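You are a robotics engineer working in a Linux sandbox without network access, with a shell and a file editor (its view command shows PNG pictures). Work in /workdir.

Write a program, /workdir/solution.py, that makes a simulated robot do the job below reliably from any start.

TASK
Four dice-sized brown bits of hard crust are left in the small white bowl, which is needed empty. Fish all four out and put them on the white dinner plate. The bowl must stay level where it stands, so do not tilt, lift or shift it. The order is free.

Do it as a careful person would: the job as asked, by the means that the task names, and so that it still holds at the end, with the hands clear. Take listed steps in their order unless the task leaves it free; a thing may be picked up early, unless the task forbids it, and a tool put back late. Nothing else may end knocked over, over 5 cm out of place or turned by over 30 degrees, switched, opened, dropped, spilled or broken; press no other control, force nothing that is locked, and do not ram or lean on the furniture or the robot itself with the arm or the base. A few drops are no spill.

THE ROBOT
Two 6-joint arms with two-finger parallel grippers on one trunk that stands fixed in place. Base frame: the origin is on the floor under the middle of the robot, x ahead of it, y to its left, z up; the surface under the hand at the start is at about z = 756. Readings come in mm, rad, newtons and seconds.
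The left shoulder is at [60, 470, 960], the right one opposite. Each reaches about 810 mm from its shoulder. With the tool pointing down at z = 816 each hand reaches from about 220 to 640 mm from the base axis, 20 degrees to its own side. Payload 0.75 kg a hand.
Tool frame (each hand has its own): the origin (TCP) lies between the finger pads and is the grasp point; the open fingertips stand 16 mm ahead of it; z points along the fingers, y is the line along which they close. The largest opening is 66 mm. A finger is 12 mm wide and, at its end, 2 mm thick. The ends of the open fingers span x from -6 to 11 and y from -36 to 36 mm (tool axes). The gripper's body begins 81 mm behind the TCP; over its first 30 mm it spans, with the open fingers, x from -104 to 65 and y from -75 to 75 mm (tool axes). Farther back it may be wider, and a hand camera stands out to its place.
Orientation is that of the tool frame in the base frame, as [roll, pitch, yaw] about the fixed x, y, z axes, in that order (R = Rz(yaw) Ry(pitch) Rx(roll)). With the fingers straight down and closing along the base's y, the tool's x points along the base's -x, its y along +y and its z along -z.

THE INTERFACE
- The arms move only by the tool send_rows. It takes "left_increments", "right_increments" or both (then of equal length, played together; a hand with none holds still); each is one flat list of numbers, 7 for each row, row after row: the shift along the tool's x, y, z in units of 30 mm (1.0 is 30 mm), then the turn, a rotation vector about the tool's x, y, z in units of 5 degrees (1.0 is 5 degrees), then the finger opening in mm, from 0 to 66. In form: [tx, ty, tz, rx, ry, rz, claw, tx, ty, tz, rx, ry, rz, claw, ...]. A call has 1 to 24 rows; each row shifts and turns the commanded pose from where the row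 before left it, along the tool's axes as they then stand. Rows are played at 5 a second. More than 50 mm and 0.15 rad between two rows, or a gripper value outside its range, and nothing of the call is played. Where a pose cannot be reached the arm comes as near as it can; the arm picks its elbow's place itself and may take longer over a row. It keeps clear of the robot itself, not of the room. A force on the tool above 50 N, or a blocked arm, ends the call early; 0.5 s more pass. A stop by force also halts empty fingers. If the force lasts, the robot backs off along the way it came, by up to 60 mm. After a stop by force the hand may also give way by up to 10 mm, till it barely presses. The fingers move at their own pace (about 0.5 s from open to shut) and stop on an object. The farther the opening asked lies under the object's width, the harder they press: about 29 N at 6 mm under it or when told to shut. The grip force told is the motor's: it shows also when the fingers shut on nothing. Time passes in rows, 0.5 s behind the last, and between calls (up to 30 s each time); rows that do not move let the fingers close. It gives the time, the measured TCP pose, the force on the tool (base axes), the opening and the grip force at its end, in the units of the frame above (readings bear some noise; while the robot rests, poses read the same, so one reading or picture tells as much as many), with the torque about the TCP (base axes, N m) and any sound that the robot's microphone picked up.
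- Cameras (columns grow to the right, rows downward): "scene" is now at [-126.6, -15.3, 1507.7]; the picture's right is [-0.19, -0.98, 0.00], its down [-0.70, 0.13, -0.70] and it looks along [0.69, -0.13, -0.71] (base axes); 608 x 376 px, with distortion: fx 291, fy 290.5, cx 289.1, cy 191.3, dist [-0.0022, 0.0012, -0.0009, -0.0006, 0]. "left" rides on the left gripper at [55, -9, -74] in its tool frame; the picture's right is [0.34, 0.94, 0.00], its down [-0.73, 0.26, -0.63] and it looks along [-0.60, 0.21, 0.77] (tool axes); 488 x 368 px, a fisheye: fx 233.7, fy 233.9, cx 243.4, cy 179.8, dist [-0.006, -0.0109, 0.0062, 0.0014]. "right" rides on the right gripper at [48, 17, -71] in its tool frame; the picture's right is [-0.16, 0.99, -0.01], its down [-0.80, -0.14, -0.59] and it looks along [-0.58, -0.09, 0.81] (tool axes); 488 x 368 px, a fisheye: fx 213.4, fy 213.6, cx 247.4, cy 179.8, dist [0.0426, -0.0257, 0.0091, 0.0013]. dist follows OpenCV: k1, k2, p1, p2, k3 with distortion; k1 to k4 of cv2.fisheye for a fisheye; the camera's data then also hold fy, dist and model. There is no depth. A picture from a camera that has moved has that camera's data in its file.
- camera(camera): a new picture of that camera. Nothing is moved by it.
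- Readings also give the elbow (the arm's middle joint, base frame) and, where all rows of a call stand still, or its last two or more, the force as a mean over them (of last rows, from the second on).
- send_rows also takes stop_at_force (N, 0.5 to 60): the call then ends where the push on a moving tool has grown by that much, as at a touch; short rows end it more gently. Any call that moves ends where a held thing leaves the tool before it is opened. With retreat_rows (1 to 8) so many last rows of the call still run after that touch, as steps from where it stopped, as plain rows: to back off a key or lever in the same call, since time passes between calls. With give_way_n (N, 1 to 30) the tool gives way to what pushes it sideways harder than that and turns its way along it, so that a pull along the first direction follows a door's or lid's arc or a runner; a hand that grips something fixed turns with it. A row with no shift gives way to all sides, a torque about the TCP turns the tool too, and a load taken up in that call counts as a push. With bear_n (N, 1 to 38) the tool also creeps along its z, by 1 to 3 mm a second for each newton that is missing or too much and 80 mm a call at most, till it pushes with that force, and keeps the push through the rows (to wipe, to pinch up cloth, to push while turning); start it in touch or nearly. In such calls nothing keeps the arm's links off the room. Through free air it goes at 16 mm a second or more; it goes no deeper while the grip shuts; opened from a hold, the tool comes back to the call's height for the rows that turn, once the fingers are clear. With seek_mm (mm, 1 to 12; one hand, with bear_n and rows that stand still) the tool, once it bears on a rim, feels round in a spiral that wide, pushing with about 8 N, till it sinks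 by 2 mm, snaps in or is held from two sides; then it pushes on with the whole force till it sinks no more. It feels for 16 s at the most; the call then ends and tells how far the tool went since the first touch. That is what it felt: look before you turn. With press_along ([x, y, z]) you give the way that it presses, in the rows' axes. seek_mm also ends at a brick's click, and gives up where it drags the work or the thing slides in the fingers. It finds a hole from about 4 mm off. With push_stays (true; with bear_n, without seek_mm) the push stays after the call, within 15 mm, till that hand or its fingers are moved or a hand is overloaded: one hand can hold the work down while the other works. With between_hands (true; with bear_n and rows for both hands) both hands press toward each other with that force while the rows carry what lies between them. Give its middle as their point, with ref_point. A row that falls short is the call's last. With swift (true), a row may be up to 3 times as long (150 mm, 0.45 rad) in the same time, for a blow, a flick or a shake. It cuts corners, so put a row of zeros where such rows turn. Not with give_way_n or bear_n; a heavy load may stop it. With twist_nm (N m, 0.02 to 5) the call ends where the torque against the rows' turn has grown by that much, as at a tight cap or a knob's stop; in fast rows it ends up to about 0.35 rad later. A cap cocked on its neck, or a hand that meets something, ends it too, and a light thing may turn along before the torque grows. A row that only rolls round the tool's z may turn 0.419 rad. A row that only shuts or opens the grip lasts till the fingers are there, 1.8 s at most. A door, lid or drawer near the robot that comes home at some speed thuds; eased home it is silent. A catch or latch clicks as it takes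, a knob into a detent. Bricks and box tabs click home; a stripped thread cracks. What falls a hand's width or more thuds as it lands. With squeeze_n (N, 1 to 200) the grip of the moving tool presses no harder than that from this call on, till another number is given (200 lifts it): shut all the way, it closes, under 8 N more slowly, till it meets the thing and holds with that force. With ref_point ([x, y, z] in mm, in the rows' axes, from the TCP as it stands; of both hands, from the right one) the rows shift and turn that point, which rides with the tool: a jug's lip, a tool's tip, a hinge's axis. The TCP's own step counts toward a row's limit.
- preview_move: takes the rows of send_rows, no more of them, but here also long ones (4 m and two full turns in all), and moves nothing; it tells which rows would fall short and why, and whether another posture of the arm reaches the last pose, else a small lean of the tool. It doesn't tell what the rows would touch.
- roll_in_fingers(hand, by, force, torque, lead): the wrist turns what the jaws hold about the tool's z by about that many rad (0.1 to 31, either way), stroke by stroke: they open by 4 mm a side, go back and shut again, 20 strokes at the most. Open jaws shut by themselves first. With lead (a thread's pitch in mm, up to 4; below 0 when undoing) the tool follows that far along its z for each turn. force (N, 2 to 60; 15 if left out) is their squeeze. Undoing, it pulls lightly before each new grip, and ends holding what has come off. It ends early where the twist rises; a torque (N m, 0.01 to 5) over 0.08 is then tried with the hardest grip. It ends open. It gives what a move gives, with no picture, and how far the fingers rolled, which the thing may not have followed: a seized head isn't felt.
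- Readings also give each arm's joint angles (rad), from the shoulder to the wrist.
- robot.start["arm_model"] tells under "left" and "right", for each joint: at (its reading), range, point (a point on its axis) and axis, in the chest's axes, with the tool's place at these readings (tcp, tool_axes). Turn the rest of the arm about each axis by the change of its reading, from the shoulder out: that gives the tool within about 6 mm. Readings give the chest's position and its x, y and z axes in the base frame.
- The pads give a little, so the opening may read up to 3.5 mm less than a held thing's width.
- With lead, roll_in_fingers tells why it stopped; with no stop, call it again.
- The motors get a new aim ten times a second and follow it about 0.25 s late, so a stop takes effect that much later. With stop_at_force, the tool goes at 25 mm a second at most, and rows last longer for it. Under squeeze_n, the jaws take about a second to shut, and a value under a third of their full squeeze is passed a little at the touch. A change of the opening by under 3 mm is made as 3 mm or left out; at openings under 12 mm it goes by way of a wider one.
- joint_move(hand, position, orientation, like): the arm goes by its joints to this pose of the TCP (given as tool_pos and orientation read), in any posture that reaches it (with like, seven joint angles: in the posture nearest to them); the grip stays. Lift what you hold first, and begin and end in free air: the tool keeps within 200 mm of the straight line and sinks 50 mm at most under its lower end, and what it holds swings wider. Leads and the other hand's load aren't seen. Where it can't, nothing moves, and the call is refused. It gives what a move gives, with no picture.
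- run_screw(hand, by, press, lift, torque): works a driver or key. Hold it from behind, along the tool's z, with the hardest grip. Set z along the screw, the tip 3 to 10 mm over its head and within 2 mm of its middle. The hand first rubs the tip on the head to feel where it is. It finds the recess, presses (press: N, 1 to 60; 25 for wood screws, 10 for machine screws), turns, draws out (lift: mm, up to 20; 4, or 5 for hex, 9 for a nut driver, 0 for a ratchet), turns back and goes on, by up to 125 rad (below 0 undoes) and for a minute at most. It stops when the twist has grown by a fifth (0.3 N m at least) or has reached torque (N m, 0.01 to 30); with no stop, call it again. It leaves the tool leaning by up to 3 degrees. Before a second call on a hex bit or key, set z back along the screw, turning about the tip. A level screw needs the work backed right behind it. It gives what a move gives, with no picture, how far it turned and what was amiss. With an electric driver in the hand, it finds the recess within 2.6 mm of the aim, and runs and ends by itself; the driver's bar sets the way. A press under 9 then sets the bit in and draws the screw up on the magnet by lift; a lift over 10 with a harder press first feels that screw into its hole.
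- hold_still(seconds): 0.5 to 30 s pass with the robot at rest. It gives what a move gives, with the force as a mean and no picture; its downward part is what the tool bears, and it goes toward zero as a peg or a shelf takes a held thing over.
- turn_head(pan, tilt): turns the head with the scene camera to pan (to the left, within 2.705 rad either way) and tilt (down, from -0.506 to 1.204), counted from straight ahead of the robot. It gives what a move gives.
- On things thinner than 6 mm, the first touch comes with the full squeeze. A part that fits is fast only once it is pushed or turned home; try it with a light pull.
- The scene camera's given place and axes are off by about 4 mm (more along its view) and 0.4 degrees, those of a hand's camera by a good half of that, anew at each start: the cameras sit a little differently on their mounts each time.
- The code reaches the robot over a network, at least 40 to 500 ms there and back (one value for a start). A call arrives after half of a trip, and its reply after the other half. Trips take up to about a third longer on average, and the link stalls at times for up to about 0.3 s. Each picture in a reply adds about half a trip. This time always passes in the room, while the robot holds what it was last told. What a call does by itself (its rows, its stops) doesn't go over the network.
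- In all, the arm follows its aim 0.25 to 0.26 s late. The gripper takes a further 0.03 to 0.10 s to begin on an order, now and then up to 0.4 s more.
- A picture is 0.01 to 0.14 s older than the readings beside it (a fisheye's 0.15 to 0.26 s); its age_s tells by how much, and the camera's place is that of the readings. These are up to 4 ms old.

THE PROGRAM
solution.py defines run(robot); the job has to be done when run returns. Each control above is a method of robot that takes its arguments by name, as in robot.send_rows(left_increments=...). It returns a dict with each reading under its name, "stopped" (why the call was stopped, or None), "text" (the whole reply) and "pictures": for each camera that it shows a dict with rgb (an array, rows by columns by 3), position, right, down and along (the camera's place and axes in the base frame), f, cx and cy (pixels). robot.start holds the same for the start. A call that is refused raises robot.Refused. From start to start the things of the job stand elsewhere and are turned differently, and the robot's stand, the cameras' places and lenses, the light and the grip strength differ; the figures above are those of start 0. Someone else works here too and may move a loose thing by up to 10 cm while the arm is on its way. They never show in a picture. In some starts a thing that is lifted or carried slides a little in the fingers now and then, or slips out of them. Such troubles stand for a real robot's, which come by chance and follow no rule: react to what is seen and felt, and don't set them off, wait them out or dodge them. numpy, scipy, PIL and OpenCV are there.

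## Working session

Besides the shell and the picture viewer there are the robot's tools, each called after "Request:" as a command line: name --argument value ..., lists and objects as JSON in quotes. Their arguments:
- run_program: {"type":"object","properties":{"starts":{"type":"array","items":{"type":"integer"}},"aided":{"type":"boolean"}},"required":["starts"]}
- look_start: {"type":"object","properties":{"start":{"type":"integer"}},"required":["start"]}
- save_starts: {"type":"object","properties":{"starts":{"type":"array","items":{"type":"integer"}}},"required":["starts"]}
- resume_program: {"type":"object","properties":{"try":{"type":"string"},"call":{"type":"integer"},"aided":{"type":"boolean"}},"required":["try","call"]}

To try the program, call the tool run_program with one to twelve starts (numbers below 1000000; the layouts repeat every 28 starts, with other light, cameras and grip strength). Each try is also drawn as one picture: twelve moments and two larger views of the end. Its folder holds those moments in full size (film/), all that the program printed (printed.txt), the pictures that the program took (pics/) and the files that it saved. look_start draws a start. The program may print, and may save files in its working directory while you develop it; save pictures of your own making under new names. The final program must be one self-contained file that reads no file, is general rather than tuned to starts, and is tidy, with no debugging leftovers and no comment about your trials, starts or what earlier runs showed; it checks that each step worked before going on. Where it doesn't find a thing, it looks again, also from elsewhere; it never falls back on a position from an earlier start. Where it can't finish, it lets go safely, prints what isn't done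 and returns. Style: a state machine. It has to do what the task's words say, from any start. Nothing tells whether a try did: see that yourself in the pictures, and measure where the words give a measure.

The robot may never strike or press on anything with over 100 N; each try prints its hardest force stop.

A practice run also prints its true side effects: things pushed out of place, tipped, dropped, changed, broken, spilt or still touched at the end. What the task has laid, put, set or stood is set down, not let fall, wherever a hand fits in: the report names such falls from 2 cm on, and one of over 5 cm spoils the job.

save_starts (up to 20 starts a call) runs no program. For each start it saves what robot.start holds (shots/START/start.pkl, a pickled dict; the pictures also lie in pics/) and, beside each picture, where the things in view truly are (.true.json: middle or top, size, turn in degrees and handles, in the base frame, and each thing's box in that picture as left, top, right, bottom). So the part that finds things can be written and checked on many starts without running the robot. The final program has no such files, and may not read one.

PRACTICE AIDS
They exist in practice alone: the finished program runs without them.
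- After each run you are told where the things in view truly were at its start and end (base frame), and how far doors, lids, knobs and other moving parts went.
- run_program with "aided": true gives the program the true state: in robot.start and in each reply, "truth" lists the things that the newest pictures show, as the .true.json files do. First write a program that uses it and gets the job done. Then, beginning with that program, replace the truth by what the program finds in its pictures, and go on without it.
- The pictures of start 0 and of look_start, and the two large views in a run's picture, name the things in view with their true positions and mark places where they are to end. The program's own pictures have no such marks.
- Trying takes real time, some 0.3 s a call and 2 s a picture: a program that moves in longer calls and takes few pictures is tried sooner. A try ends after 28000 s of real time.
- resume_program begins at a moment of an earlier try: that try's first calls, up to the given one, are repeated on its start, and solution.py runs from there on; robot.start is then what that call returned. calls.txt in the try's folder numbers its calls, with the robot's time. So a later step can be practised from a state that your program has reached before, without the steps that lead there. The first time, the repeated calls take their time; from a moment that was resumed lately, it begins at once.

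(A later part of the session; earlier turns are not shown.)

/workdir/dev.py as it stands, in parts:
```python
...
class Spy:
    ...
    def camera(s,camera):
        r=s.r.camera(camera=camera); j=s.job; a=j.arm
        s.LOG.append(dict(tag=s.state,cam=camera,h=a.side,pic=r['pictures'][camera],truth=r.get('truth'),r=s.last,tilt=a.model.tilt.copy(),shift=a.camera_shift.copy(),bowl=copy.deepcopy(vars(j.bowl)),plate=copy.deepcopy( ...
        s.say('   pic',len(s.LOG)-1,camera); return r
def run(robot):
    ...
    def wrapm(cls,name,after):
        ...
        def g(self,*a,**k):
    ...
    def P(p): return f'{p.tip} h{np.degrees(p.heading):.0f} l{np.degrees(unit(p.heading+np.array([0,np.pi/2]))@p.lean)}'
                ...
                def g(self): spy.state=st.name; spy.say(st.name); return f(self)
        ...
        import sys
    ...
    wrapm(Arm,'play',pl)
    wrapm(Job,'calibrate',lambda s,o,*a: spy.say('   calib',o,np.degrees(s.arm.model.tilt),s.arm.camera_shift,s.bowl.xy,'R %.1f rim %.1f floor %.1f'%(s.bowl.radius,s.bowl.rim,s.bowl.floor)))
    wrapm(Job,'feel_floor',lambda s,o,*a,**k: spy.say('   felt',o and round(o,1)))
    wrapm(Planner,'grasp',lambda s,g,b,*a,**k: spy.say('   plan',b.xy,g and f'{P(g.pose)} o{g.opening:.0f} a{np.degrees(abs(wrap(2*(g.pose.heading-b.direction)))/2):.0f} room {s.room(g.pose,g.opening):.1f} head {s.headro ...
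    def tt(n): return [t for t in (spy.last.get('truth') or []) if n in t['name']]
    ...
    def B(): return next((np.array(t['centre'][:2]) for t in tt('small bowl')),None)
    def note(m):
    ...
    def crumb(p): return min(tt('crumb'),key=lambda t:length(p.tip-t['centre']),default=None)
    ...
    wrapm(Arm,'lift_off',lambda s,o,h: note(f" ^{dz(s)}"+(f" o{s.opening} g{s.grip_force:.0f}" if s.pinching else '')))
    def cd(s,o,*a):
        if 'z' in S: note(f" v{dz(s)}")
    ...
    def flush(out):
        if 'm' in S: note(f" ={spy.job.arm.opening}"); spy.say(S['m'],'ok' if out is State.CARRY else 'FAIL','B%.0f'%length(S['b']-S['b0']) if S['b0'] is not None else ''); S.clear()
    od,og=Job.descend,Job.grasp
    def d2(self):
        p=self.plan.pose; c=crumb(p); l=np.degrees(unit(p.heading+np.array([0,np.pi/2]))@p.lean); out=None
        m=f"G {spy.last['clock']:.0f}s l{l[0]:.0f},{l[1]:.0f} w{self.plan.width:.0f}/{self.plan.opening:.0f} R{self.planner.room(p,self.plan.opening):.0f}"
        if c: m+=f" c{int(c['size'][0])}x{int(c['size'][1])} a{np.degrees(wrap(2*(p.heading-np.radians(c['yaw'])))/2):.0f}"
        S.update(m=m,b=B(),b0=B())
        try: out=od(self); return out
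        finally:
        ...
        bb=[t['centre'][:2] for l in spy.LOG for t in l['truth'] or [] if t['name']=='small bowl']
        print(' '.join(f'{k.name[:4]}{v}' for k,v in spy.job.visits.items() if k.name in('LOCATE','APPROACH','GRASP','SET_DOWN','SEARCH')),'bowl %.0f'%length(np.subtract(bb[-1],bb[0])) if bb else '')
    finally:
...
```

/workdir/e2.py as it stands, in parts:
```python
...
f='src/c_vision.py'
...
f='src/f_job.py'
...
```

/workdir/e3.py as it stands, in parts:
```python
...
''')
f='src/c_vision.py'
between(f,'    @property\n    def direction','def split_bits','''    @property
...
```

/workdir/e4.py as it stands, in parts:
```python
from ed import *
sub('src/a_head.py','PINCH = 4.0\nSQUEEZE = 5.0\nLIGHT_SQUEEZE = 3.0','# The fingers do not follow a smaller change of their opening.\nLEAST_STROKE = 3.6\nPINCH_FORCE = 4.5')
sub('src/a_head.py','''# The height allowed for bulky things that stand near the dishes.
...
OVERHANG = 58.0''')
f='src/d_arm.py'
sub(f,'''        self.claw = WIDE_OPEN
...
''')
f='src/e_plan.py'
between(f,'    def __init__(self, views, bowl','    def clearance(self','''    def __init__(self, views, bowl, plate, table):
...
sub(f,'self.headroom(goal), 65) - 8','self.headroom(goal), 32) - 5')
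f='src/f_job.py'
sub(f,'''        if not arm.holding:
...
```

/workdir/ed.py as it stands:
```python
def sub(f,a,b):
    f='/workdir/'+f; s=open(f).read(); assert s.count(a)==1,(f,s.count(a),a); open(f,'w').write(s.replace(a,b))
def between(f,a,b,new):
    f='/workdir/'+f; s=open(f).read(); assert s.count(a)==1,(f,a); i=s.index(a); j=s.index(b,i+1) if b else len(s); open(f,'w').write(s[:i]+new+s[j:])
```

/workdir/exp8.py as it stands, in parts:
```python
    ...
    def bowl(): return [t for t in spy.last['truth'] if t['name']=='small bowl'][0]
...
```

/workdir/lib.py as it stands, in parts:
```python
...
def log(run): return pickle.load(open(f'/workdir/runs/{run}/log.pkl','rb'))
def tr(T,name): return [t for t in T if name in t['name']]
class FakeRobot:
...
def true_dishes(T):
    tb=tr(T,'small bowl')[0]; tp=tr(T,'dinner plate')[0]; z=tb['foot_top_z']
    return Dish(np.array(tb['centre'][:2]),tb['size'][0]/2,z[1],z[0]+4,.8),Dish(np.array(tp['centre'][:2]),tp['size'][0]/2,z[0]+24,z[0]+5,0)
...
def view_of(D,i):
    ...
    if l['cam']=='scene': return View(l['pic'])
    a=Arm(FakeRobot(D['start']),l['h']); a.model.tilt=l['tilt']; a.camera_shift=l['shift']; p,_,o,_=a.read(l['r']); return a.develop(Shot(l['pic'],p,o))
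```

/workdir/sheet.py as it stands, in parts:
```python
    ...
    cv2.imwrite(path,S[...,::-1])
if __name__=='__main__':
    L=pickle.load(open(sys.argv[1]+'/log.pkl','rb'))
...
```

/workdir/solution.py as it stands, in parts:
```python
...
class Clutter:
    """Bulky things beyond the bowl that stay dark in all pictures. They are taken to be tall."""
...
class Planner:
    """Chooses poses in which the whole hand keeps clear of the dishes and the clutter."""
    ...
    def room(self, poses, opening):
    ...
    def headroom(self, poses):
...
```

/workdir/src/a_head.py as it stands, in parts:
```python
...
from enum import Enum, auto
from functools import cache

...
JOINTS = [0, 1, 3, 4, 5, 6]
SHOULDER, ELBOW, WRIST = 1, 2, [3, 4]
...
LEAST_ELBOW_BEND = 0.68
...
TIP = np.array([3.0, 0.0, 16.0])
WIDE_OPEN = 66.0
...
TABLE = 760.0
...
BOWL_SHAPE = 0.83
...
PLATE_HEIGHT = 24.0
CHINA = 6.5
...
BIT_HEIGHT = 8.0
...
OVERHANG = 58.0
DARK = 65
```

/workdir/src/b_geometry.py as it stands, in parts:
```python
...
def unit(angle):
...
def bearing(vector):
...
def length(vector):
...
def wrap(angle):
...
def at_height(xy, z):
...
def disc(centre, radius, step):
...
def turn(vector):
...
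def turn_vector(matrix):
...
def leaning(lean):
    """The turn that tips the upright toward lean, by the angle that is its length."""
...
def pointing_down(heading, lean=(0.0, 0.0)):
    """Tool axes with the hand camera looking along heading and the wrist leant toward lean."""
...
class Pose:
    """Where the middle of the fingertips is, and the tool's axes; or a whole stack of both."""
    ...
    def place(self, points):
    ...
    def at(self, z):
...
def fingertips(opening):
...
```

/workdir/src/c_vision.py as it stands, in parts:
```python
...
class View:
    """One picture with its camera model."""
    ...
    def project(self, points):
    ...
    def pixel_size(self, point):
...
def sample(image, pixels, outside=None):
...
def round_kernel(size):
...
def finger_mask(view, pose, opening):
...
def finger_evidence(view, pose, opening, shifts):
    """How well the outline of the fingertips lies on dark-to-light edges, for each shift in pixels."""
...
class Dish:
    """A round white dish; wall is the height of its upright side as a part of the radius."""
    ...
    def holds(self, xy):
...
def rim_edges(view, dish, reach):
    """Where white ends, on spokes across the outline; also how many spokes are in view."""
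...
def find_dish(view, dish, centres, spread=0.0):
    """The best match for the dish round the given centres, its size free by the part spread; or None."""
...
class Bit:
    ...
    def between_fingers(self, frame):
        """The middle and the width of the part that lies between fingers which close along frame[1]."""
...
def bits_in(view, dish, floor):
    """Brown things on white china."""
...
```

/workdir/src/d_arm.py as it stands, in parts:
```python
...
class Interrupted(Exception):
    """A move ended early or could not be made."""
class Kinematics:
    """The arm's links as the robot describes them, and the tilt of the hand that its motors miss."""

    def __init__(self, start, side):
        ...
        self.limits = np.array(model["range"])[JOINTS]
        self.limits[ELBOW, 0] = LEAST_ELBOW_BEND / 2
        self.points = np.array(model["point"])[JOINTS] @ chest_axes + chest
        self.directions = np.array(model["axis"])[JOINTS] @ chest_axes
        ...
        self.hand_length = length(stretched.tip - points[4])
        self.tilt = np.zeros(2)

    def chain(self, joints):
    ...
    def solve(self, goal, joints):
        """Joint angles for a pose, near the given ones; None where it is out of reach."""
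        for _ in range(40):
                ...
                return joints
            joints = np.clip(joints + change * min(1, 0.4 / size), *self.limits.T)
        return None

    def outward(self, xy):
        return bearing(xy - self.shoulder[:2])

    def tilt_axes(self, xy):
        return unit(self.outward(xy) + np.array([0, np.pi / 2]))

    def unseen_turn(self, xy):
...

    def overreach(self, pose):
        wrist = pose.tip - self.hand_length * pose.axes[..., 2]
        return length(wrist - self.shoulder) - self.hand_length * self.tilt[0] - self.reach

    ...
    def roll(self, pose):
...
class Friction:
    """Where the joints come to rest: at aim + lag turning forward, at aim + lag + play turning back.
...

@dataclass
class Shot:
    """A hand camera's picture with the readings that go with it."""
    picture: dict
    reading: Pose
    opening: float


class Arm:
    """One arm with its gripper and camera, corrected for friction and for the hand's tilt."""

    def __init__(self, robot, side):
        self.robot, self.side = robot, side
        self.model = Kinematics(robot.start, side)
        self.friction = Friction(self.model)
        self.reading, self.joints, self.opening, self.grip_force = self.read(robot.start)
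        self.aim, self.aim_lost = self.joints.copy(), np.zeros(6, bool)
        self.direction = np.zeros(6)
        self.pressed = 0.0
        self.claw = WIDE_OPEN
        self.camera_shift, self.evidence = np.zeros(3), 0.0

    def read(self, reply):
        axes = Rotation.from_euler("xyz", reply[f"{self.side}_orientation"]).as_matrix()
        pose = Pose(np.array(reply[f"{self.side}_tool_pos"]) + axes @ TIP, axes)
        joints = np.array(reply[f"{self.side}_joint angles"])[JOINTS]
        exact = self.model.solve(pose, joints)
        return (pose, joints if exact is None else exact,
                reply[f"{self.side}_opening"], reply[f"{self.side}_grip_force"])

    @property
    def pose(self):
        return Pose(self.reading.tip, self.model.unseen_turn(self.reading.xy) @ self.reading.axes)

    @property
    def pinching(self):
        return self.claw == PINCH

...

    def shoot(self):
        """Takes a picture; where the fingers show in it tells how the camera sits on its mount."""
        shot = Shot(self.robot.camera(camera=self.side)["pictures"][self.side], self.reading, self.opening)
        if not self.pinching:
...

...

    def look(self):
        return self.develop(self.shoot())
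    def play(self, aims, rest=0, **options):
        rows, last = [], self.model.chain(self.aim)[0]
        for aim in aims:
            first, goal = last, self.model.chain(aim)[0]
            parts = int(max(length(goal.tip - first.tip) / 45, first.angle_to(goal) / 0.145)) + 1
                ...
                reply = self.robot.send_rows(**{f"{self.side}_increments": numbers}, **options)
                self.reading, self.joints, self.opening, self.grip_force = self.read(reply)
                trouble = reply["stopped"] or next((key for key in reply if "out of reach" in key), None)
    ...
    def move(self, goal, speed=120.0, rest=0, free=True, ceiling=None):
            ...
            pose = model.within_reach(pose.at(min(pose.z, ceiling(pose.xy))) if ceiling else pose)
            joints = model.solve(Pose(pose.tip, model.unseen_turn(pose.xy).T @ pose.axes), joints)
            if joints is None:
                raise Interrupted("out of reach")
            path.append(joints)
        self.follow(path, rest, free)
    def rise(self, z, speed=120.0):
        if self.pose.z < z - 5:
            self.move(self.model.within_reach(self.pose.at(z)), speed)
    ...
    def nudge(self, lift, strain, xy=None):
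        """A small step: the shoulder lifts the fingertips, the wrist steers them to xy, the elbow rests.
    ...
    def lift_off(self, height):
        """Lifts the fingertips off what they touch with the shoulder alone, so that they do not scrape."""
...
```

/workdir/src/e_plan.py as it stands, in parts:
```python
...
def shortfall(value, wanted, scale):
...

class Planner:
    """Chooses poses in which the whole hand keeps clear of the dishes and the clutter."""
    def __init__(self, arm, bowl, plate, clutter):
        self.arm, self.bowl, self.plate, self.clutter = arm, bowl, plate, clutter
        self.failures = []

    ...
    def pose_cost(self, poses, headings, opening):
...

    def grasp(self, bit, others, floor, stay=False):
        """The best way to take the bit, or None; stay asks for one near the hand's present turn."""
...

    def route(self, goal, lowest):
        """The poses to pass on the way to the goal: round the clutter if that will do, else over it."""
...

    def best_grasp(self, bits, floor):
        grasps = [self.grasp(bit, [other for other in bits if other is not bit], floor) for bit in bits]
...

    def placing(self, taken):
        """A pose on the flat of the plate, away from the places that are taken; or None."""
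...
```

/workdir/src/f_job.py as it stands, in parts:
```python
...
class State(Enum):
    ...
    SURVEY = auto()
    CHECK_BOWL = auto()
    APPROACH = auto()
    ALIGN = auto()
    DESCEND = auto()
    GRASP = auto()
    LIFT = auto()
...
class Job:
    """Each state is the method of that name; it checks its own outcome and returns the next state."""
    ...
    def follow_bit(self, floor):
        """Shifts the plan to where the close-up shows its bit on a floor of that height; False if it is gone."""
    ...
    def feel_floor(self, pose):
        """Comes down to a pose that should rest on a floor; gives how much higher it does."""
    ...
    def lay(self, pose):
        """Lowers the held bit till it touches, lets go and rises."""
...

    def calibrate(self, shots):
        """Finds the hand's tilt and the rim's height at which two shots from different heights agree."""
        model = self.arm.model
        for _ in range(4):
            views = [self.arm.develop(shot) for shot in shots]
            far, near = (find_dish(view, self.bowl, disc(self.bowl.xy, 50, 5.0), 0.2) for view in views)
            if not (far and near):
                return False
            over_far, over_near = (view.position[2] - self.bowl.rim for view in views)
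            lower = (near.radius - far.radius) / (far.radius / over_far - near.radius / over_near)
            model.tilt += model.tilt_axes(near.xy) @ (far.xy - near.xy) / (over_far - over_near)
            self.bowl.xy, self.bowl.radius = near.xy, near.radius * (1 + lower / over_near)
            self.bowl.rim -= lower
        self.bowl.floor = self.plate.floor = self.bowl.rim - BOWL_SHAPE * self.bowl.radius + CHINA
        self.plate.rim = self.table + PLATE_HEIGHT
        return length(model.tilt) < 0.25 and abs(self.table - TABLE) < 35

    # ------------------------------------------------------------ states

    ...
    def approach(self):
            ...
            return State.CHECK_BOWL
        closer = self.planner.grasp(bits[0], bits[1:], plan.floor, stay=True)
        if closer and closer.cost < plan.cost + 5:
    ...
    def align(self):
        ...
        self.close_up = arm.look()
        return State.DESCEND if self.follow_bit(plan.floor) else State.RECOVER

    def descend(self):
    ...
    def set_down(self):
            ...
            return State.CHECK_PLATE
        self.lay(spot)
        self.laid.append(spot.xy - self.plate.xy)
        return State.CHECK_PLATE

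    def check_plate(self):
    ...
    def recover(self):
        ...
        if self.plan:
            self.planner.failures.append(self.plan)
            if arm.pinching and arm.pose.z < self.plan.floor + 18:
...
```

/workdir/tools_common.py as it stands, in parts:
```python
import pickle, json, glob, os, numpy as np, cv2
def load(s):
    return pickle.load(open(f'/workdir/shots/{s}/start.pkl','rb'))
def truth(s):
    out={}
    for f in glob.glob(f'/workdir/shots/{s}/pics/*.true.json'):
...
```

View /tmp/s.png

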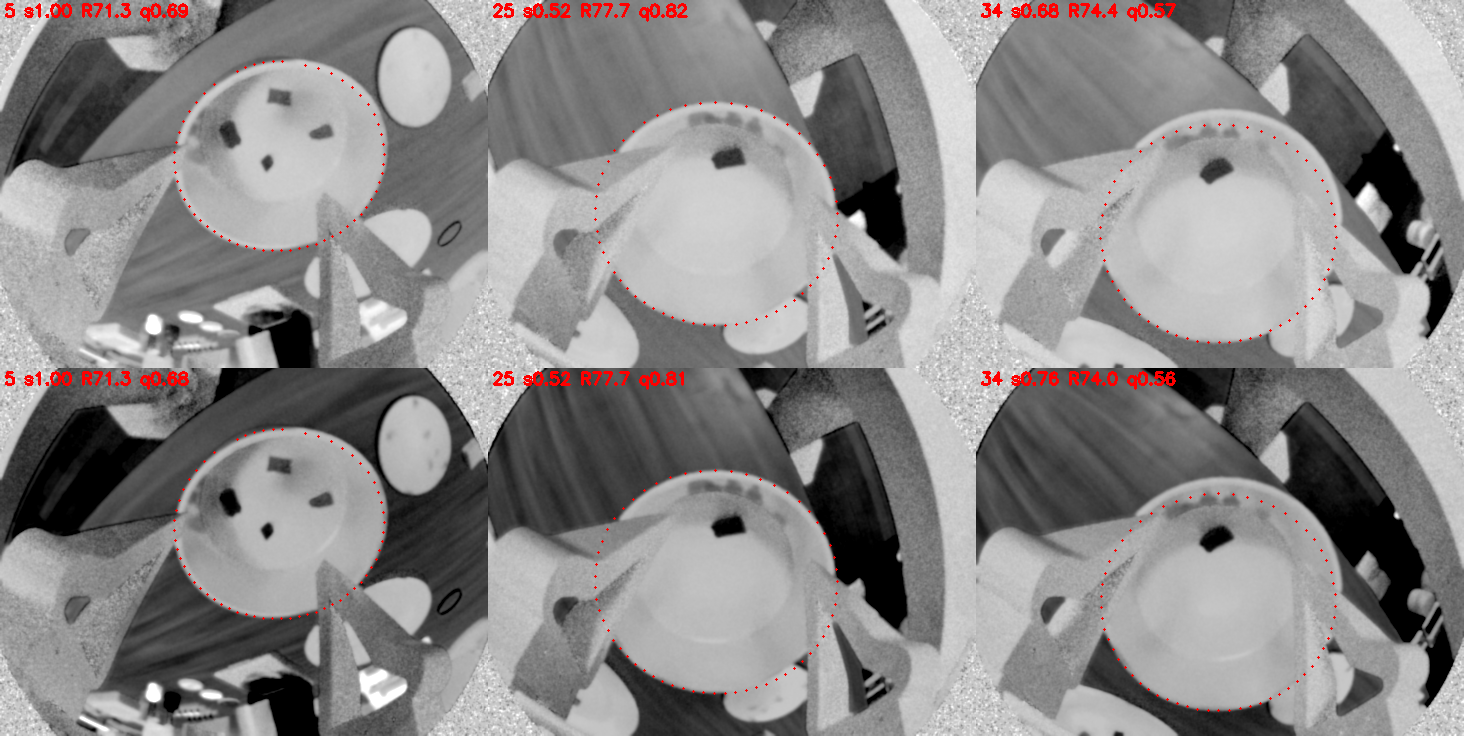

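```bash
cd /workdir && cat > t_pnp.py <<'E'
from lib import *
import copy
def pnp(D,i):
    l=D['log'][i]; T=l['truth']
    if l['cam']=='scene' or not tr(T,'small bowl') or l['tag'] not in('SURVEY','CHECK_BOWL','APPROACH'): return
    l['tilt']=D['log'][max(i,6)]['tilt']; l['shift']=D['log'][-1]['shift']; v=view_of(D,i); tb=tr(T,'small bowl')[0]
    c=np.array(tb['centre'][:2]); R=tb['size'][0]/2; rim=tb['foot_top_z'][1]-2
    b=Dish(**D['log'][max(i,6)]['bowl']); f=find_dish(v,b,disc(b.xy,60,6.),.25)
    if not f: return
    bits=bits_in(v,f,f.floor); C=[np.array(t['centre']) for t in tr(T,'crumb') if length(t['centre'][:2]-c)<R]
    M=[(v.project(at_height(min(bits,key=lambda b:length(b.xy-f.xy-x[:2]+c)).xy,f.floor+4)),x) for x in C if bits and min(length(b.xy-f.xy-x[:2]+c) for b in bits)<14]
    if not M: return
    w=copy.copy(v); w.position=v.position+at_height(c-f.xy,rim-f.rim); g=replace(f,xy=c,rim=rim,wall=0)
    for reach in (14,6,3):
        pts,_,_=rim_edges(w,g,reach); rays=(at_height(pts,rim)-w.position)@w.axes; p0,a0=w.position,w.axes
        def res(x):
            w.position=p0+x[:3]; w.axes=turn(x[3:])@a0; r=rays@w.axes.T; P=w.position+r*((rim-w.position[2])/r[:,2])[:,None]
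            return np.r_[length(P[:,:2]-c)-R,np.concatenate([(w.project(X)-px)*1.0 for px,X in M]*3)]
        s=least_squares(res,np.zeros(6),loss='cauchy',f_scale=reach/4,x_scale=[1,1,1,.01,.01,.01]); res(s.x); g=replace(g,radius=R)
    a=Arm(FakeRobot(D['start']),l['h']); p,q,_,_=a.read(l['r']); raw=View(l['pic']); raw.position+=p.axes@l['shift']
    E=w.axes@raw.axes.T; tip=w.position+E@(p.tip-raw.position); F=a.model.tilt_axes(p.xy); e=turn_vector(E)
    return dict(i=i,tag=l['tag'],n=len(M),roll=a.model.roll(p),lean=F@p.lean,tilt=F@(E[:2,2]),yaw=e[2],tool=p.axes.T@e,d=np.r_[F@(tip-p.tip)[:2],(tip-p.tip)[2]],q=q,E=E,p=p,dt=tip-p.tip)
if __name__=='__main__':
  for run in sys.argv[1:]:
    D=log(run); print(run,'calib',np.degrees(D['log'][6]['tilt']))
    for i in range(min(len(D['log']),36)):
        r=pnp(D,i)
        if r and (r['n']>1 or r['tag']=='APPROACH'): print(i,r['tag'][:3],r['n'],'roll%.0f'%np.degrees(r['roll']),'lean',np.int32(np.degrees(r['lean'])),'tilt',np.degrees(r['tilt']),'yaw%.1f'%np.degrees(r['yaw']),'tip',r['d'])
E
python t_pnp.py 023_start5 023_start9 023_start11| sed 's/  */ /g; s/\[ /[/g; s/ \]/]/g'
```

```text
023_start5 calib [-0.9 -9.4]
3 SUR 4 roll-0 lean [0 0] tilt [-0.9 -8.2] yaw-0.4 tip [5. -1.2 -5.7]
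5 SUR 4 roll5 lean [0 0] tilt [-0.6 -6.4] yaw-4.9 tip [6.7 3.3 -3.3]
6 CHE 4 roll-0 lean [0 9] tilt [-0.2 -7.7] yaw-2.2 tip [3.1 2.7 -7.6]
7 APP 4 roll41 lean [-7 6] tilt [0.1 -5.8] yaw-5.0 tip [3.5 -0.7 -4.9]
12 CHE 3 roll50 lean [0 9] tilt [0.4 -7.3] yaw-2.6 tip [4.6 2.7 -7.5]
13 APP 2 roll-56 lean [9 -8] tilt [-0.2 -7.4] yaw-3.0 tip [10.2 2.7 3.2]
18 CHE 2 roll-28 lean [0 9] tilt [-0.1 -8.2] yaw-1.7 tip [3. 1.6 -7.1]
19 APP 2 roll11 lean [17 12] tilt [-0.6 -7.2] yaw-4.9 tip [1.7 6.6 -7.9]
25 APP 1 roll103 lean [-3 28] tilt [3. -6.4] yaw5.5 tip [1.6 0.4 -14.8]
26 APP 1 roll103 lean [-4 34] tilt [3. -6.2] yaw4.5 tip [-0.7 -1.2 -16.6]
28 APP 1 roll112 lean [-4 29] tilt [3.5 -5.6] yaw6.9 tip [2.5 0.7 -14.4]
29 APP 1 roll103 lean [-4 34] tilt [2.6 -6.1] yaw4.3 tip [-0.5 -1.2 -16.3]
31 APP 1 roll112 lean [-4 29] tilt [3.3 -5.7] yaw6.8 tip [2.3 0.5 -14.1]
32 APP 1 roll113 lean [-6 34] tilt [4. -5.6] yaw7.2 tip [2.1 -1. -16.2]
34 APP 1 roll82 lean [1 35] tilt [1.7 -6.] yaw-11.1 tip [-9.8 -0.2 -15.1]
023_start9 calib [1. 4.3]
3 SUR 4 roll-0 lean [0 1] tilt [0.9 3.1] yaw3.1 tip [2.3 -6. -5.6]
5 SUR 4 roll-2 lean [0 1] tilt [0.4 2.7] yaw4.9 tip [0.9 -4.8 -1.9]
6 CHE 4 roll0 lean [-1 -3] tilt [1. 2.8] yaw4.5 tip [1.4 -5.5 -4.3]
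7 APP 4 roll64 lean [8 9] tilt [1.1 1.5] yaw6.3 tip [4. -5.6 -0.7]
12 CHE 3 roll79 lean [-1 -4] tilt [2.1 2.5] yaw4.2 tip [2.7 -6.3 -4.9]
13 APP 3 roll-95 lean [-5 -20] tilt [-0. 3.6] yaw4.2 tip [-3.6 0.1 -6.2]
14 CHE 3 roll-90 lean [-1 -4] tilt [0.3 4.1] yaw3.8 tip [-0.9 -2.8 -4.7]
15 APP 3 roll11 lean [-16 1] tilt [1.1 3.9] yaw5.2 tip [0.9 1. -2.8]
20 CHE 2 roll115 lean [-1 -4] tilt [1.6 1.3] yaw5.0 tip [1.4 -10.1 -4.5]
21 APP 2 roll-126 lean [5 -9] tilt [0.3 3.3] yaw5.6 tip [-1.3 -3.9 -3.]
27 APP 1 roll-156 lean [-17 -8] tilt [0.9 4.1] yaw8.6 tip [-1. 3.4 -5.1]
30 APP 1 roll-149 lean [-22 -13] tilt [1. 3.5] yaw6.3 tip [-1.9 3.5 -6.]
32 APP 1 roll-149 lean [-22 -13] tilt [1.2 2.7] yaw5.8 tip [-1.8 3.5 -5.2]
34 APP 1 roll-149 lean [-22 -13] tilt [1.1 2.9] yaw6.3 tip [-1.9 3.3 -5.2]
023_start11 calib [-0.7 3.3]
3 SUR 4 roll-0 lean [0 0] tilt [-2.6 1.5] yaw2.5 tip [-3.4 -8.8 -10.8]
5 SUR 4 roll-1 lean [0 0] tilt [-1.4 1.9] yaw4.0 tip [2.7 -5. -6.9]
6 CHE 4 roll1 lean [1 -3] tilt [-2.1 1.5] yaw3.4 tip [-0. -6.9 -8.4]
7 APP 4 roll1 lean [-8 0] tilt [-1.5 2.2] yaw3.4 tip [3.1 -3.6 -5.2]
9 CHE 4 roll6 lean [0 -3] tilt [-1.7 1.7] yaw3.1 tip [1.3 -6. -8.2]
10 APP 3 roll-89 lean [-1 -20] tilt [-1.7 2.7] yaw1.8 tip [-3.4 -4.2 -10.1]
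15 CHE 3 roll-65 lean [0 -3] tilt [-1.7 1.8] yaw4.3 tip [0. -9. -8.1]
16 APP 3 roll-27 lean [21 -11] tilt [-2. 1.7] yaw3.4 tip [-2.2 -6.6 -10.8]
21 CHE 2 roll-5 lean [0 -3] tilt [-1.9 1.2] yaw5.5 tip [0.7 -7.1 -8.6]
22 APP 2 roll-15 lean [-10 0] tilt [-1.8 2.6] yaw8.0 tip [3.1 -1.7 -5.]
28 APP 1 roll125 lean [-11 23] tilt [0.6 2.4] yaw5.1 tip [5.9 1.2 -4.2]
```

```bash
cd /workdir && cat > t_off.py <<'E'
from t_pnp import *
for run in sys.argv[1:]:
    D=log(run); R=[r for i in range(min(len(D['log']),34)) if (r:=pnp(D,i)) and (r['n']>1 or r['tag']=='APPROACH')]
    m=Kinematics(D['start'],D['log'][6]['h']); m.tilt=D['log'][6]['tilt']; n=[r for r in R if r['i']==5][0]
    dq=m.solve(Pose(n['p'].tip,m.unseen_turn(n['p'].xy)@n['p'].axes),n['q'])-n['q']
    A=[r for r in R if r['tag']=='APPROACH' or r['i']==5]
    def res(dq,R=A): return np.array([r['dt']-(m.chain(r['q']+dq)[0].tip-r['p'].tip) for r in R])
    def rt(dq): return np.array([(r['E']-m.chain(r['q']+dq)[0].axes@r['p'].axes.T)[:2,2] for r in R])
    f=least_squares(lambda x:np.r_[res(x,R).ravel(),150*rt(x).ravel(),20*x],np.zeros(6),loss='soft_l1').x
    print(run,'now',res(0*dq).std(0),'joint',res(dq).std(0),'free',res(f).std(0),np.degrees(dq),np.degrees(f),'tilt',np.degrees(m.tilt),np.degrees(np.median([r['tilt'] for r in A],axis=0)))
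E
python t_off.py 023_start5 023_start6 023_start7 023_start8 023_start9 023_start11 020_start3 020_start4 020_start10 016_start1| sed 's/  */ /g; s/\[ /[/g; s/ \]/]/g'
```

```text
023_start5 now [3.4 2.1 6.5] joint [6.7 4.6 2.5] free [3.1 3. 1.] [4.9 0. 0.6 -10.8 -0.2 10.4] [3. 1.5 -1.6 -7.1 -0.2 4.3] tilt [-0.9 -9.4] [2.8 -6.2]
023_start6 now [1.6 2.2 1.1] joint [1. 1.2 0.8] free [0.4 1. 0.4] [-1.1 1.8 -3.1 2.7 3.8 -2.1] [-1.6 -0.7 0.5 2.4 1.5 -1.2] tilt [2.5 2.6] [1.4 2.]
023_start7 now [0.6 0.7 0.5] joint [0.4 0.7 0.4] free [0.4 0.7 0.4] [-0.2 -0.3 0.5 0.5 -0.7 -0.5] [0.1 0. 0.7 0.2 -1.4 0.7] tilt [-0.5 0.4] [-0.5 0.1]
023_start8 now [3.1 1.2 0.7] joint [2.8 0.9 0.6] free [3.2 1. 0.4] [0.2 -1.2 2.1 -0.6 -2.6 0.4] [-0. -0.8 0.9 0.4 -1.1 -5.2] tilt [-1.6 -0.5] [-1.3 0.6]
023_start9 now [3.5 2.3 1.9] joint [1.2 1. 1.3] free [0.7 0.6 0.5] [-2.1 0.8 -1.1 4.6 1.7 -4.2] [-1. 1. -0.9 3.4 0.9 2.5] tilt [1. 4.3] [0.9 3.4]
023_start11 now [3.6 1.5 2.6] joint [0.9 1.1 1.5] free [1.8 1.7 0.5] [-1.6 -0.4 0.7 3.8 -0.9 -3.3] [-0.3 -0.3 1.9 2.2 -3.1 2.9] tilt [-0.7 3.3] [-1.6 2.3]
020_start3 now [0.9 1.2 2.4] joint [0.4 1.4 0.7] free [0.2 1.1 0.5] [-0.9 -1.1 1.8 2. -2.5 -2.1] [-0.9 -0.6 1.7 1.4 -2.9 -1.3] tilt [-1.9 -1.6] [-1.6 -1.5]
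020_start4 now [3. 2.9 1.7] joint [2.5 2.1 0.9] free [2.5 2.2 1.2] [0.9 -0.1 0.1 -2.2 -0.2 1.7] [0.5 0.4 1.2 -1.1 -2.4 -2.4] tilt [-0.1 2.] [-0.7 1.2]
020_start10 now [1.3 0.8 1.2] joint [1.9 1.8 1.5] free [1.4 1.5 0.8] [-0.7 -1.5 2.8 2.1 -3.6 -1.6] [0.1 -0.9 2.4 1.2 -2.9 0.8] tilt [-2.3 1.6] [-1.6 1.4]
016_start1 now [4.7 5. 2.6] joint [1.8 3.6 1.5] free [1.1 1.1 1.1] [-3.7 1.2 -1.4 7.2 2.4 -7.7] [-1.5 0.5 -0.6 4.6 1.1 -1.5] tilt [1.5 6.2] [1.4 3.2]
```

```bash
cd /workdir && cp -r src old/src_023 && cp dev.py old/dev_023.py && python - <<'E'
from ed import *
A='src/d_arm.py'
sub(A,'''"""The arm's links as the robot describes them, and the tilt of the hand that its motors miss."""''','''"""The arm's links, at first as the robot describes them."""''')
sub(A,"        self.tilt = np.zeros(2)\n","")
between(A,'    def tilt_axes(','    def overreach(','')
sub(A,'''    def outward(''','''    def correct(self, joints, tilt):
        """Shifts the joints' zeros so that the hand leans by tilt more about its fingertips at these readings."""
        pose = self.chain(joints)[0]
        self.zero[:5] -= (self.solve(Pose(pose.tip, leaning(tilt) @ pose.axes), joints) - joints)[:5]

    def outward(''')
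sub(A,'''"""Joint angles for a pose, near the given ones; None where it is out of reach."""''','''"""Joint angles for a pose, near the given ones."""''')
sub(A,'''*self.limits.T)
        return None
''','''*self.limits.T)
        raise Interrupted("out of reach")
''')
sub(A,' - self.hand_length * self.tilt[0] - self.reach',' - self.reach')
between(A,'''@dataclass
class Shot''','''    @property
    def pinching''','''@dataclass
class Shot:
    """A hand camera's picture with the readings that go with it."""
    picture: dict
    joints: np.ndarray
    opening: float


class Arm:
    """One arm with its gripper and camera. told is the arm as the robot takes it to be, model as it is."""

    def __init__(self, robot, side):
        self.robot, self.side = robot, side
        self.told, self.model = Kinematics(robot.start, side), Kinematics(robot.start, side)
        self.model.limits[ELBOW, 0] = LEAST_ELBOW_BEND / 2
        self.friction = Friction(self.told)
        self.joints, self.opening, self.grip_force = self.read(robot.start)
        self.aim, self.aim_lost = self.joints.copy(), np.zeros(6, bool)
        self.direction = np.zeros(6)
        self.pressed = 0.0
        self.claw = WIDE_OPEN
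        self.camera_shift, self.evidence = np.zeros(3), 0.0

    def read(self, reply):
        axes = Rotation.from_euler("xyz", reply[f"{self.side}_orientation"]).as_matrix()
        pose = Pose(np.array(reply[f"{self.side}_tool_pos"]) + axes @ TIP, axes)
        joints = self.told.solve(pose, np.array(reply[f"{self.side}_joint angles"])[JOINTS])
        return joints, reply[f"{self.side}_opening"], reply[f"{self.side}_grip_force"]

    @property
    def pose(self):
        return self.model.chain(self.joints)[0]

''')
sub(A,"        self.limits[ELBOW, 0] = LEAST_ELBOW_BEND / 2\n","")
between(A,'        shot = Shot(self.robot.camera','    def look(','''        shot = Shot(self.robot.camera(camera=self.side)["pictures"][self.side], self.joints, self.opening)
        if not self.pinching:
            view, told, shifts = View(shot.picture), self.told.chain(self.joints)[0], disc(np.zeros(2), 20, 1.0)
            self.evidence += np.maximum(finger_evidence(view, told, self.opening, shifts), 0) ** 2
            across = view.axes[:, :2] @ shifts[np.argmax(self.evidence)]
            self.camera_shift = -view.pixel_size(told.tip) * across @ told.axes
        return shot

    def develop(self, shot):
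        view, told, pose = View(shot.picture), self.told.chain(shot.joints)[0], self.model.chain(shot.joints)[0]
        view.position = pose.tip + pose.axes @ ((view.position - told.tip) @ told.axes + self.camera_shift)
        view.axes = pose.axes @ told.axes.T @ view.axes
        view.hidden = cv2.dilate(np.maximum(view.hidden, finger_mask(view, pose, shot.opening)), round_kernel(3))
        return view

''')
sub(A,"rows, last = [], self.model.chain(self.aim)[0]","rows, last = [], self.told.chain(self.aim)[0]")
sub(A,"first, goal = last, self.model.chain(aim)[0]","first, goal = last, self.told.chain(aim)[0]")
sub(A,"self.reading, self.joints, self.opening, self.grip_force = self.read(reply)","self.joints, self.opening, self.grip_force = self.read(reply)")
between(A,"            joints = model.solve(Pose(pose.tip, model.unseen_turn","            path.append","            joints = model.solve(pose, joints)\n")
s=open(A).read().replace('self.reading.','self.pose.')
s+='''
    def skim(self, stroke):
        """From a touch on a floor, sweeps the fingertips along just over it."""
        goal, height = self.pose.xy + stroke, self.pose.z + 2
        self.lift_off(0.8)
        for _ in range(int(length(stroke) / 2)):
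            pose = self.pose
            if length(goal - pose.xy) < 3:
                break
            step = 5.5 * unit(bearing(goal - pose.xy))
            self.nudge(max(0.7 * (height - pose.z + step @ pose.lean), 0), 1, pose.xy + step)
'''
open(A,'w').write(s)

P='src/e_plan.py'
between(P,'''@dataclass
class Grasp''','class Planner','''@dataclass
class Plan:
    """How to get at a bit: the pose with a fingertip on the floor, and the opening to come down with.

    With a stroke, the shut fingers rake the bit that far; without, they pinch it.
    """
    bit: Bit
    floor: float
    pose: Pose
    width: float
    opening: float
    stroke: np.ndarray | None
    cost: float


''')
between(P,'    def grasp(self','    def route(','''    def tried(self, bit, heading, raking):
        """What it costs to repeat an attempt that has left the bit at this place."""
        return sum(2 + 5 * np.cos(heading - plan.pose.heading) ** 2 for plan in self.attempts
                   if length(plan.bit.xy - bit.xy) < 14 and raking == (plan.stroke is not None))

    def choices(self, bit, others, heading, leans):
        """Place, width, opening, stroke and the cost at each lean, for all that can be done at this heading."""
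        frame = unit(heading + np.array([0, np.pi / 2]))
        xy, width = bit.between_fingers(frame)

        def crowding(middle, half):
            return sum(shortfall(np.max(np.abs((other.points[::7] - middle) @ frame.T) - half, axis=1).min(), 4, 2)
                       for other in others)

        askew = abs(wrap(2 * (heading - bit.direction))) / 2
        cost = (min((askew / 0.36) ** 2, 4.5 + ((np.pi / 2 - askew) / 0.28) ** 2) + self.tried(bit, heading, False)
                + (leans[:, 0] / (0.3 - 0.1 * askew)) ** 2 + (leans[:, 1] * (width + 9) / 1.6) ** 2)
        for spare in (13, 10, 7):
            opening = width + spare
            yield xy, width, opening, None, cost + shortfall(spare, 13, 4) + crowding(xy, [8, opening / 2 + 4])
        aside, inward = frame @ (self.bowl.xy - xy)
        if self.bowl.holds(xy) and abs(inward) > 16:
            push = np.sign(inward) * frame[1]
            cost = (RAKE_COST + (aside / 12) ** 2 + self.tried(bit, heading, True)
                    + (length(leans - [0, 0.25 * np.sign(inward)]) / 0.25) ** 2
                    + crowding(xy + inward * frame[1] / 2, [10, (abs(inward) + width) / 2]))
            for gap in (5.5, 3.0, 0.5):
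                yield xy - (width / 2 + gap) * push, width, 0.0, abs(inward) * push, cost + shortfall(gap, 5.5, 2)

    def plan(self, bit, others, floor, stay=False):
        """The best way to get at the bit, or None; stay asks for one near the hand's present turn."""
        leans, best, least = disc(np.zeros(2), 0.62, 0.05), None, MOST_COST
        for heading in self.arm.pose.heading + np.radians(np.arange(-15, 16, 5) if stay else np.arange(0, 360, 10)):
            axes = pointing_down(heading, leans @ unit(heading + np.array([0, np.pi / 2])))
            for xy, width, opening, stroke, cost in self.choices(bit, others, heading, leans):
                worth = cost < least
                if worth.any():
                    dip = (fingertips(opening) @ axes[worth, 2].T).min(0)
                    poses = Pose(at_height(xy + 0.9 * BIT_HEIGHT * axes[worth, :2, 2], floor - dip), axes[worth])
                    cost = cost[worth] + self.pose_cost(poses, heading, opening)
                    cost[self.arm.model.overreach(poses.at(floor + 28)) > 0] = np.inf
                    if cost.min() < least:
                        least = cost.min()
                        best = Plan(bit, floor, poses[np.argmin(cost)], width, opening, stroke, least)
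        return best

    def best_plan(self, bits, floor):
        plans = [self.plan(bit, [other for other in bits if other is not bit], floor) for bit in bits]
        return min(filter(None, plans), key=lambda plan: plan.cost, default=None)

''')
between(P,'    def best_grasp(','    def placing(','')
sub(P,'self.failures = []','self.attempts = []')
sub('src/a_head.py','DARK = 65\n','''DARK = 65

# Plans are weighed by a cost; an upright pinch across a bit with room all round costs nothing.
RAKE_COST = 5.5
MOST_COST = 150.0
''')
sub('src/a_head.py','import cache','import cache, cached_property')
sub('src/c_vision.py','''    @property
    def xy(self):
        return self.points.mean(0)

    @property
''','''    @cached_property
    def xy(self):
        return self.points.mean(0)

    @cached_property
''')
J='src/f_job.py'
s=open(J).read().replace('best_grasp','best_plan').replace('planner.grasp(','planner.plan(').replace('planner.failures','planner.attempts'); open(J,'w').write(s)
sub(J,"    DESCEND = auto()\n","    RAKE = auto()\n    DESCEND = auto()\n")
sub(J,'''        return State.DESCEND if self.follow_bit(plan.floor) else State.RECOVER
''','''        if not self.follow_bit(plan.floor):
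            return State.RECOVER
        return State.DESCEND if plan.stroke is None else State.RAKE

    def rake(self):
        """Draws a bit that lies badly toward the middle of the bowl; the next look tells how far it went."""
        self.planner.attempts.append(self.plan)
        self.feel_floor(self.plan.pose)
        self.arm.skim(self.plan.stroke)
        self.arm.rise(self.low, 60)
        return State.CHECK_BOWL
''')
between(J,'    def calibrate(','    # ------------------------------------------------------------ states','''    def calibrate(self, shots):
        """Finds the hand's tilt and the rim's height at which two shots from different heights agree."""
        arm = self.arm
        for _ in range(5):
            views = [arm.develop(shot) for shot in shots]
            far, near = (find_dish(view, self.bowl, disc(self.bowl.xy, 50, 5.0), 0.2) for view in views)
            if not (far and near):
                return False
            over_far, over_near = (view.position[2] - self.bowl.rim for view in views)
            lower = (near.radius - far.radius) / (far.radius / over_far - near.radius / over_near)
            arm.model.correct(shots[1].joints, 0.8 * (far.xy - near.xy) / (over_far - over_near))
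            self.bowl.xy, self.bowl.radius = near.xy, near.radius * (1 + lower / over_near)
            self.bowl.rim -= lower
        self.bowl.floor = self.plate.floor = self.bowl.rim - BOWL_SHAPE * self.bowl.radius + CHINA
        self.plate.rim = self.table + PLATE_HEIGHT
        return np.abs(arm.model.zero - arm.told.zero).max() < 0.3 and abs(self.table - TABLE) < 35

''')
sub(J,'''        self.lay(spot)
        self.laid.append(spot.xy - self.plate.xy)
''','''        self.laid.append(spot.xy - self.plate.xy)
        self.lay(spot)
''')
s=open('dev.py').read().replace('.reading','.pose').replace('tilt=a.model.tilt.copy()','zero=a.model.zero.copy()').replace('np.degrees(s.arm.model.tilt)','np.degrees(s.arm.told.zero-s.arm.model.zero)').replace("wrapm(Planner,'grasp'","wrapm(Planner,'plan'").replace("'GRASP','SET_DOWN'","'RAKE','GRASP','SET_DOWN'")
s=s.replace("    def d2(self):\n","    ork=Job.rake\n    def d2(self):\n").replace("try: out=od(self); return out","try: out=(od if self.plan.stroke is None else ork)(self); return out").replace("    Job.descend,Job.grasp","    Job.rake=d2\n    Job.descend,Job.grasp")
s=s.replace("""        S.update(m=m,""","""        m+=f" r{length(self.plan.bit.xy-self.bowl.xy):.0f} ${self.plan.cost:.0f}"
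        S.update(m=m,""")
s=s.replace("    def cd(s,o,*a):","""    def nd(s,o,*a):
        import sys
        if sys._getframe(2).f_code.co_name=='skim': note(f" {s.pose.z-S['z']:.0f}")
    wrapm(Arm,'nudge',nd)
    wrapm(Arm,'skim',lambda s,o,k: crumb(s.pose) and B() is not None and note(f" r{length(crumb(s.pose)['centre'][:2]-B()):.0f}"))
    def cd(s,o,*a):""").replace("'ok' if out is State.CARRY else 'FAIL'","{State.CARRY:'ok',State.CHECK_BOWL:'raked'}.get(out,'FAIL')")
open('dev.py','w').write(s)
between('lib.py',"    a=Arm(FakeRobot(D['start']),l['h']); a.model.tilt",None,'''    a=Arm(FakeRobot(D['start']),l['h']); a.camera_shift=l['shift']; q,o,_=a.read(l['r'])
    if 'zero' in l: a.model.zero=l['zero']
    else: a.model.correct(q,l['tilt']@unit(a.model.outward(a.model.chain(q)[0].xy)+np.array([0,np.pi/2])))
    return a.develop(Shot(l['pic'],q,o))
''')
E
cat > t_cal.py <<'E'
from lib import *
for run in sys.argv[1:]:
    D=log(run); L=D['log']; j=Job(FakeRobot(D['start'])); a=j.arm=[x for x in j.arms if x.side==L[5]['h']][0]; a.camera_shift=L[6]['shift']
    j.bowl=Dish(**L[5]['bowl']); ok=j.calibrate([Shot(L[i]['pic'],*a.read(L[i]['r'])[:2]) for i in(3,5)]); o=[]
    for i,l in enumerate(L[:36]):
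        if l['tag']=='APPROACH':
            v=a.develop(Shot(l['pic'],*a.read(l['r'])[:2])); f=find_dish(v,j.bowl,disc(j.bowl.xy,40,6.),.2); o.append(f and '%.0f/%.0f'%(f.radius,f.quality*10))
    print(run,ok,np.degrees(a.told.zero-a.model.zero)[:5],'R%.1f (%.1f)'%(j.bowl.radius,tr(L[5]['truth'],'small bowl')[0]['size'][0]/2),*o)
E
python t_cal.py 023_start5 023_start6 023_start7 023_start8 023_start9 023_start11 020_start3 020_start4 020_start10 016_start1| sed 's/  */ /g; s/\[ /[/g; s/ \]/]/g'
```

```text
023_start5 True [2.8 -0.5 1. -6.2 -1.1] R69.8 (68.5) 70/9 70/10 70/10 70/8 71/8 70/8 70/8 70/8 70/8 70/10
023_start6 True [-1. 1.1 -1.9 2.4 2.4] R71.6 (69.5) 72/10 71/10 72/9 72/10
023_start7 True [-0.2 -0.2 0.4 0.4 -0.5] R67.4 (66.5) 67/10 68/10 68/10 68/10
023_start8 True [0.2 -0.7 1.3 -0.4 -1.6] R69.5 (68.0) 70/9 69/10 70/10 70/10 70/10 71/10 69/10
023_start9 True [-1.6 0.4 -0.5 3.5 0.8] R68.7 (67.0) 68/10 68/10 69/10 68/10 68/9 68/9 68/9 68/9
023_start11 True [-1.2 -0.4 0.7 2.8 -0.9] R69.5 (68.0) 69/10 70/10 70/10 69/10 70/10
020_start3 True [-0.5 -1. 1.5 1.2 -2.1] R70.0 (69.5) 71/10 71/10 70/9 71/10
020_start4 True [0.8 -0.2 0.3 -1.9 -0.4] R75.8 (74.0) 77/9 77/10 77/9 77/10 77/10
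020_start10 True [-0.5 -0.9 1.7 1.3 -2.2] R70.2 (68.5) 71/10 71/9 71/10 71/10 71/10 71/10 72/10 72/10
016_start1 True [-2.3 0.4 -0.4 4.6 0.7] R68.6 (67.0) 69/10 68/8 68/10 68/10 69/10
```

```bash
cd /workdir && cat > t_plan.py <<'E'
from lib import *
D=log(sys.argv[1]); L=D['log']
views=[View(D['start']['pictures']['scene'])]+[View(l['pic']) for l in L[:6] if l['cam']=='scene']
for i in map(int,sys.argv[2:]):
    l=L[i]; b,p=Dish(**L[i+1]['bowl']),Dish(**l['plate']); C=Clutter(views,b,p,b.floor-CHINA)
    a=Arm(FakeRobot(D['start']),l['h']); a.joints=a.read(l['r'])[0]
    if 'zero' in l: a.model.zero=l['zero']
    P=Planner(a,b,p,C); bits=bits_in(view_of(D,i),b,b.floor)
    for bit in bits:
        t=time.time(); g=P.plan(bit,[o for o in bits if o is not bit],b.floor); t=time.time()-t
        print(i,'r%.0f'%length(bit.xy-b.xy),g and f"o{g.opening:.0f} l{np.degrees(unit(g.pose.heading+np.array([0,np.pi/2]))@g.pose.lean)} room {P.room(g.pose,g.opening):.1f} head {P.headroom(g.pose):.0f} ${g.cost:.1f} {g.stroke}",'%.1fs'%t)
E
python t_plan.py 023_start5 6 24; python t_plan.py 021_start10 6;  python t_plan.py 022_start10 6; python t_plan.py 023_start9 6 26 29; cat src/*.py dev.py > solution.py
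```

```text
6 r35 o0 l[ 0.  22.9] room 4.8 head 44 $8.4 [20.9 27.5] 0.2s
6 r20 o22 l[-14.3   0. ] room 6.9 head 46 $0.9 None 0.0s
6 r36 o0 l[  0.  -22.9] room 4.8 head 79 $7.0 [ 24.6 -26.6] 0.2s
6 r40 o24 l[17.2 -2.9] room 5.2 head 79 $2.0 None 0.4s
24 r35 o0 l[ 0.  22.9] room 4.8 head 50 $6.7 [22.5 26. ] 0.3s
6 r38 o0 l[ -2.9 -22.9] room 2.8 head 26 $16.3 [16.3 31.1] 0.6s
6 r16 o26 l[11.5  0. ] room 9.8 head 28 $5.6 None 0.2s
6 r37 o25 l[-17.2   0. ] room 3.1 head 25 $14.9 None 0.7s
6 r27 o24 l[ 2.9 -8.6] room 5.6 head 26 $6.2 None 0.4s
6 r41 o23 l[17.2 -2.9] room 4.5 head -7 $62.9 None 1.2s
6 r37 o25 l[17.2 -2.9] room 5.6 head 78 $2.0 None 0.1s
6 r28 o0 l[  0.  -17.2] room 7.1 head 86 $5.8 [27.8 -1.2] 0.1s
6 r31 o20 l[11.5 -8.6] room 4.9 head 88 $5.3 None 0.1s
6 r31 o25 l[17.2 -2.9] room 6.3 head 74 $1.8 None 0.1s
26 r36 o0 l[-5.7 22.9] room 4.5 head 75 $7.2 [-21.4 -29. ] 0.2s
29 r49 o26 l[22.9  0. ] room 1.1 head 78 $24.0 None 0.9s
```

```bash
cd /workdir && python - <<'E'
from ed import *
sub('src/e_plan.py','for gap in (5.5, 3.0, 0.5):','for gap in (5.5, 3.0, 0.5, -2.0, -4.5):')
sub('src/e_plan.py','shortfall(gap, 5.5, 2)','shortfall(gap, 5.5, 3)')
E
python - <<'E'
from lib import *
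o=[]
for s in range(28):
    st=load(s); T=truth(s); v=View(st['pictures']['scene']); lv=tr(T,'badge press lever'); b=tr(T,'small bowl'); p=tr(T,'dinner plate')
    if not(lv and b and p): continue
    z=b[0]['foot_top_z'][0]; c=(np.array(b[0]['centre'][:2])+p[0]['centre'][:2])/2
    ref=np.percentile(sample(v.light,v.project(at_height(disc(c,250,6.),z)),255),70)
    h=np.array(lv[0]['handles'][0]); u=unit(bearing(np.array(lv[0]['pivot'][:2])-h[:2]))
    k=sample(v.light,v.project(at_height(disc(h[:2],11,2.),h[2])))/ref
    base=sample(v.light,v.project(at_height(disc(h[:2]+66*u,14,2.),z+10)))/ref
    o.append('%d k%.2f/%.2f b%.2f/%.2f'%(s,np.median(k),k.max(),np.median(base),base.max()))
print(' | '.join(o))
E
```

```text
0 k0.56/0.89 b0.51/0.62 | 2 k0.26/0.69 b0.27/0.94 | 4 k0.21/0.52 b0.19/0.50 | 5 k0.20/0.42 b0.41/0.95 | 6 k0.28/0.76 b0.18/0.22 | 7 k0.19/0.24 b0.44/0.48 | 8 k0.75/1.18 b0.20/0.32 | 10 k0.19/0.44 b0.41/0.77 | 11 k0.16/0.18 b0.11/0.23 | 12 k0.17/0.31 b0.47/0.54 | 14 k0.16/0.21 b0.29/0.79 | 15 k0.16/0.18 b0.11/0.29 | 16 k0.47/0.70 b0.14/0.16 | 17 k0.57/1.03 b0.44/0.53 | 18 k0.17/0.20 b0.21/0.73 | 19 k0.34/0.69 b0.50/0.87 | 20 k0.55/0.90 b0.26/0.35 | 21 k0.26/0.75 b0.32/0.40 | 22 k0.58/0.87 b0.42/0.48 | 23 k0.17/0.21 b0.16/0.80 | 24 k0.33/0.96 b0.31/0.85 | 25 k0.27/0.48 b0.23/0.46 | 26 k0.38/0.86 b0.32/0.47 | 27 k0.19/0.22 b0.55/0.70
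```

```bash
cd /workdir && cat src/*.py dev.py > solution.py
```

```text
(no output)
```

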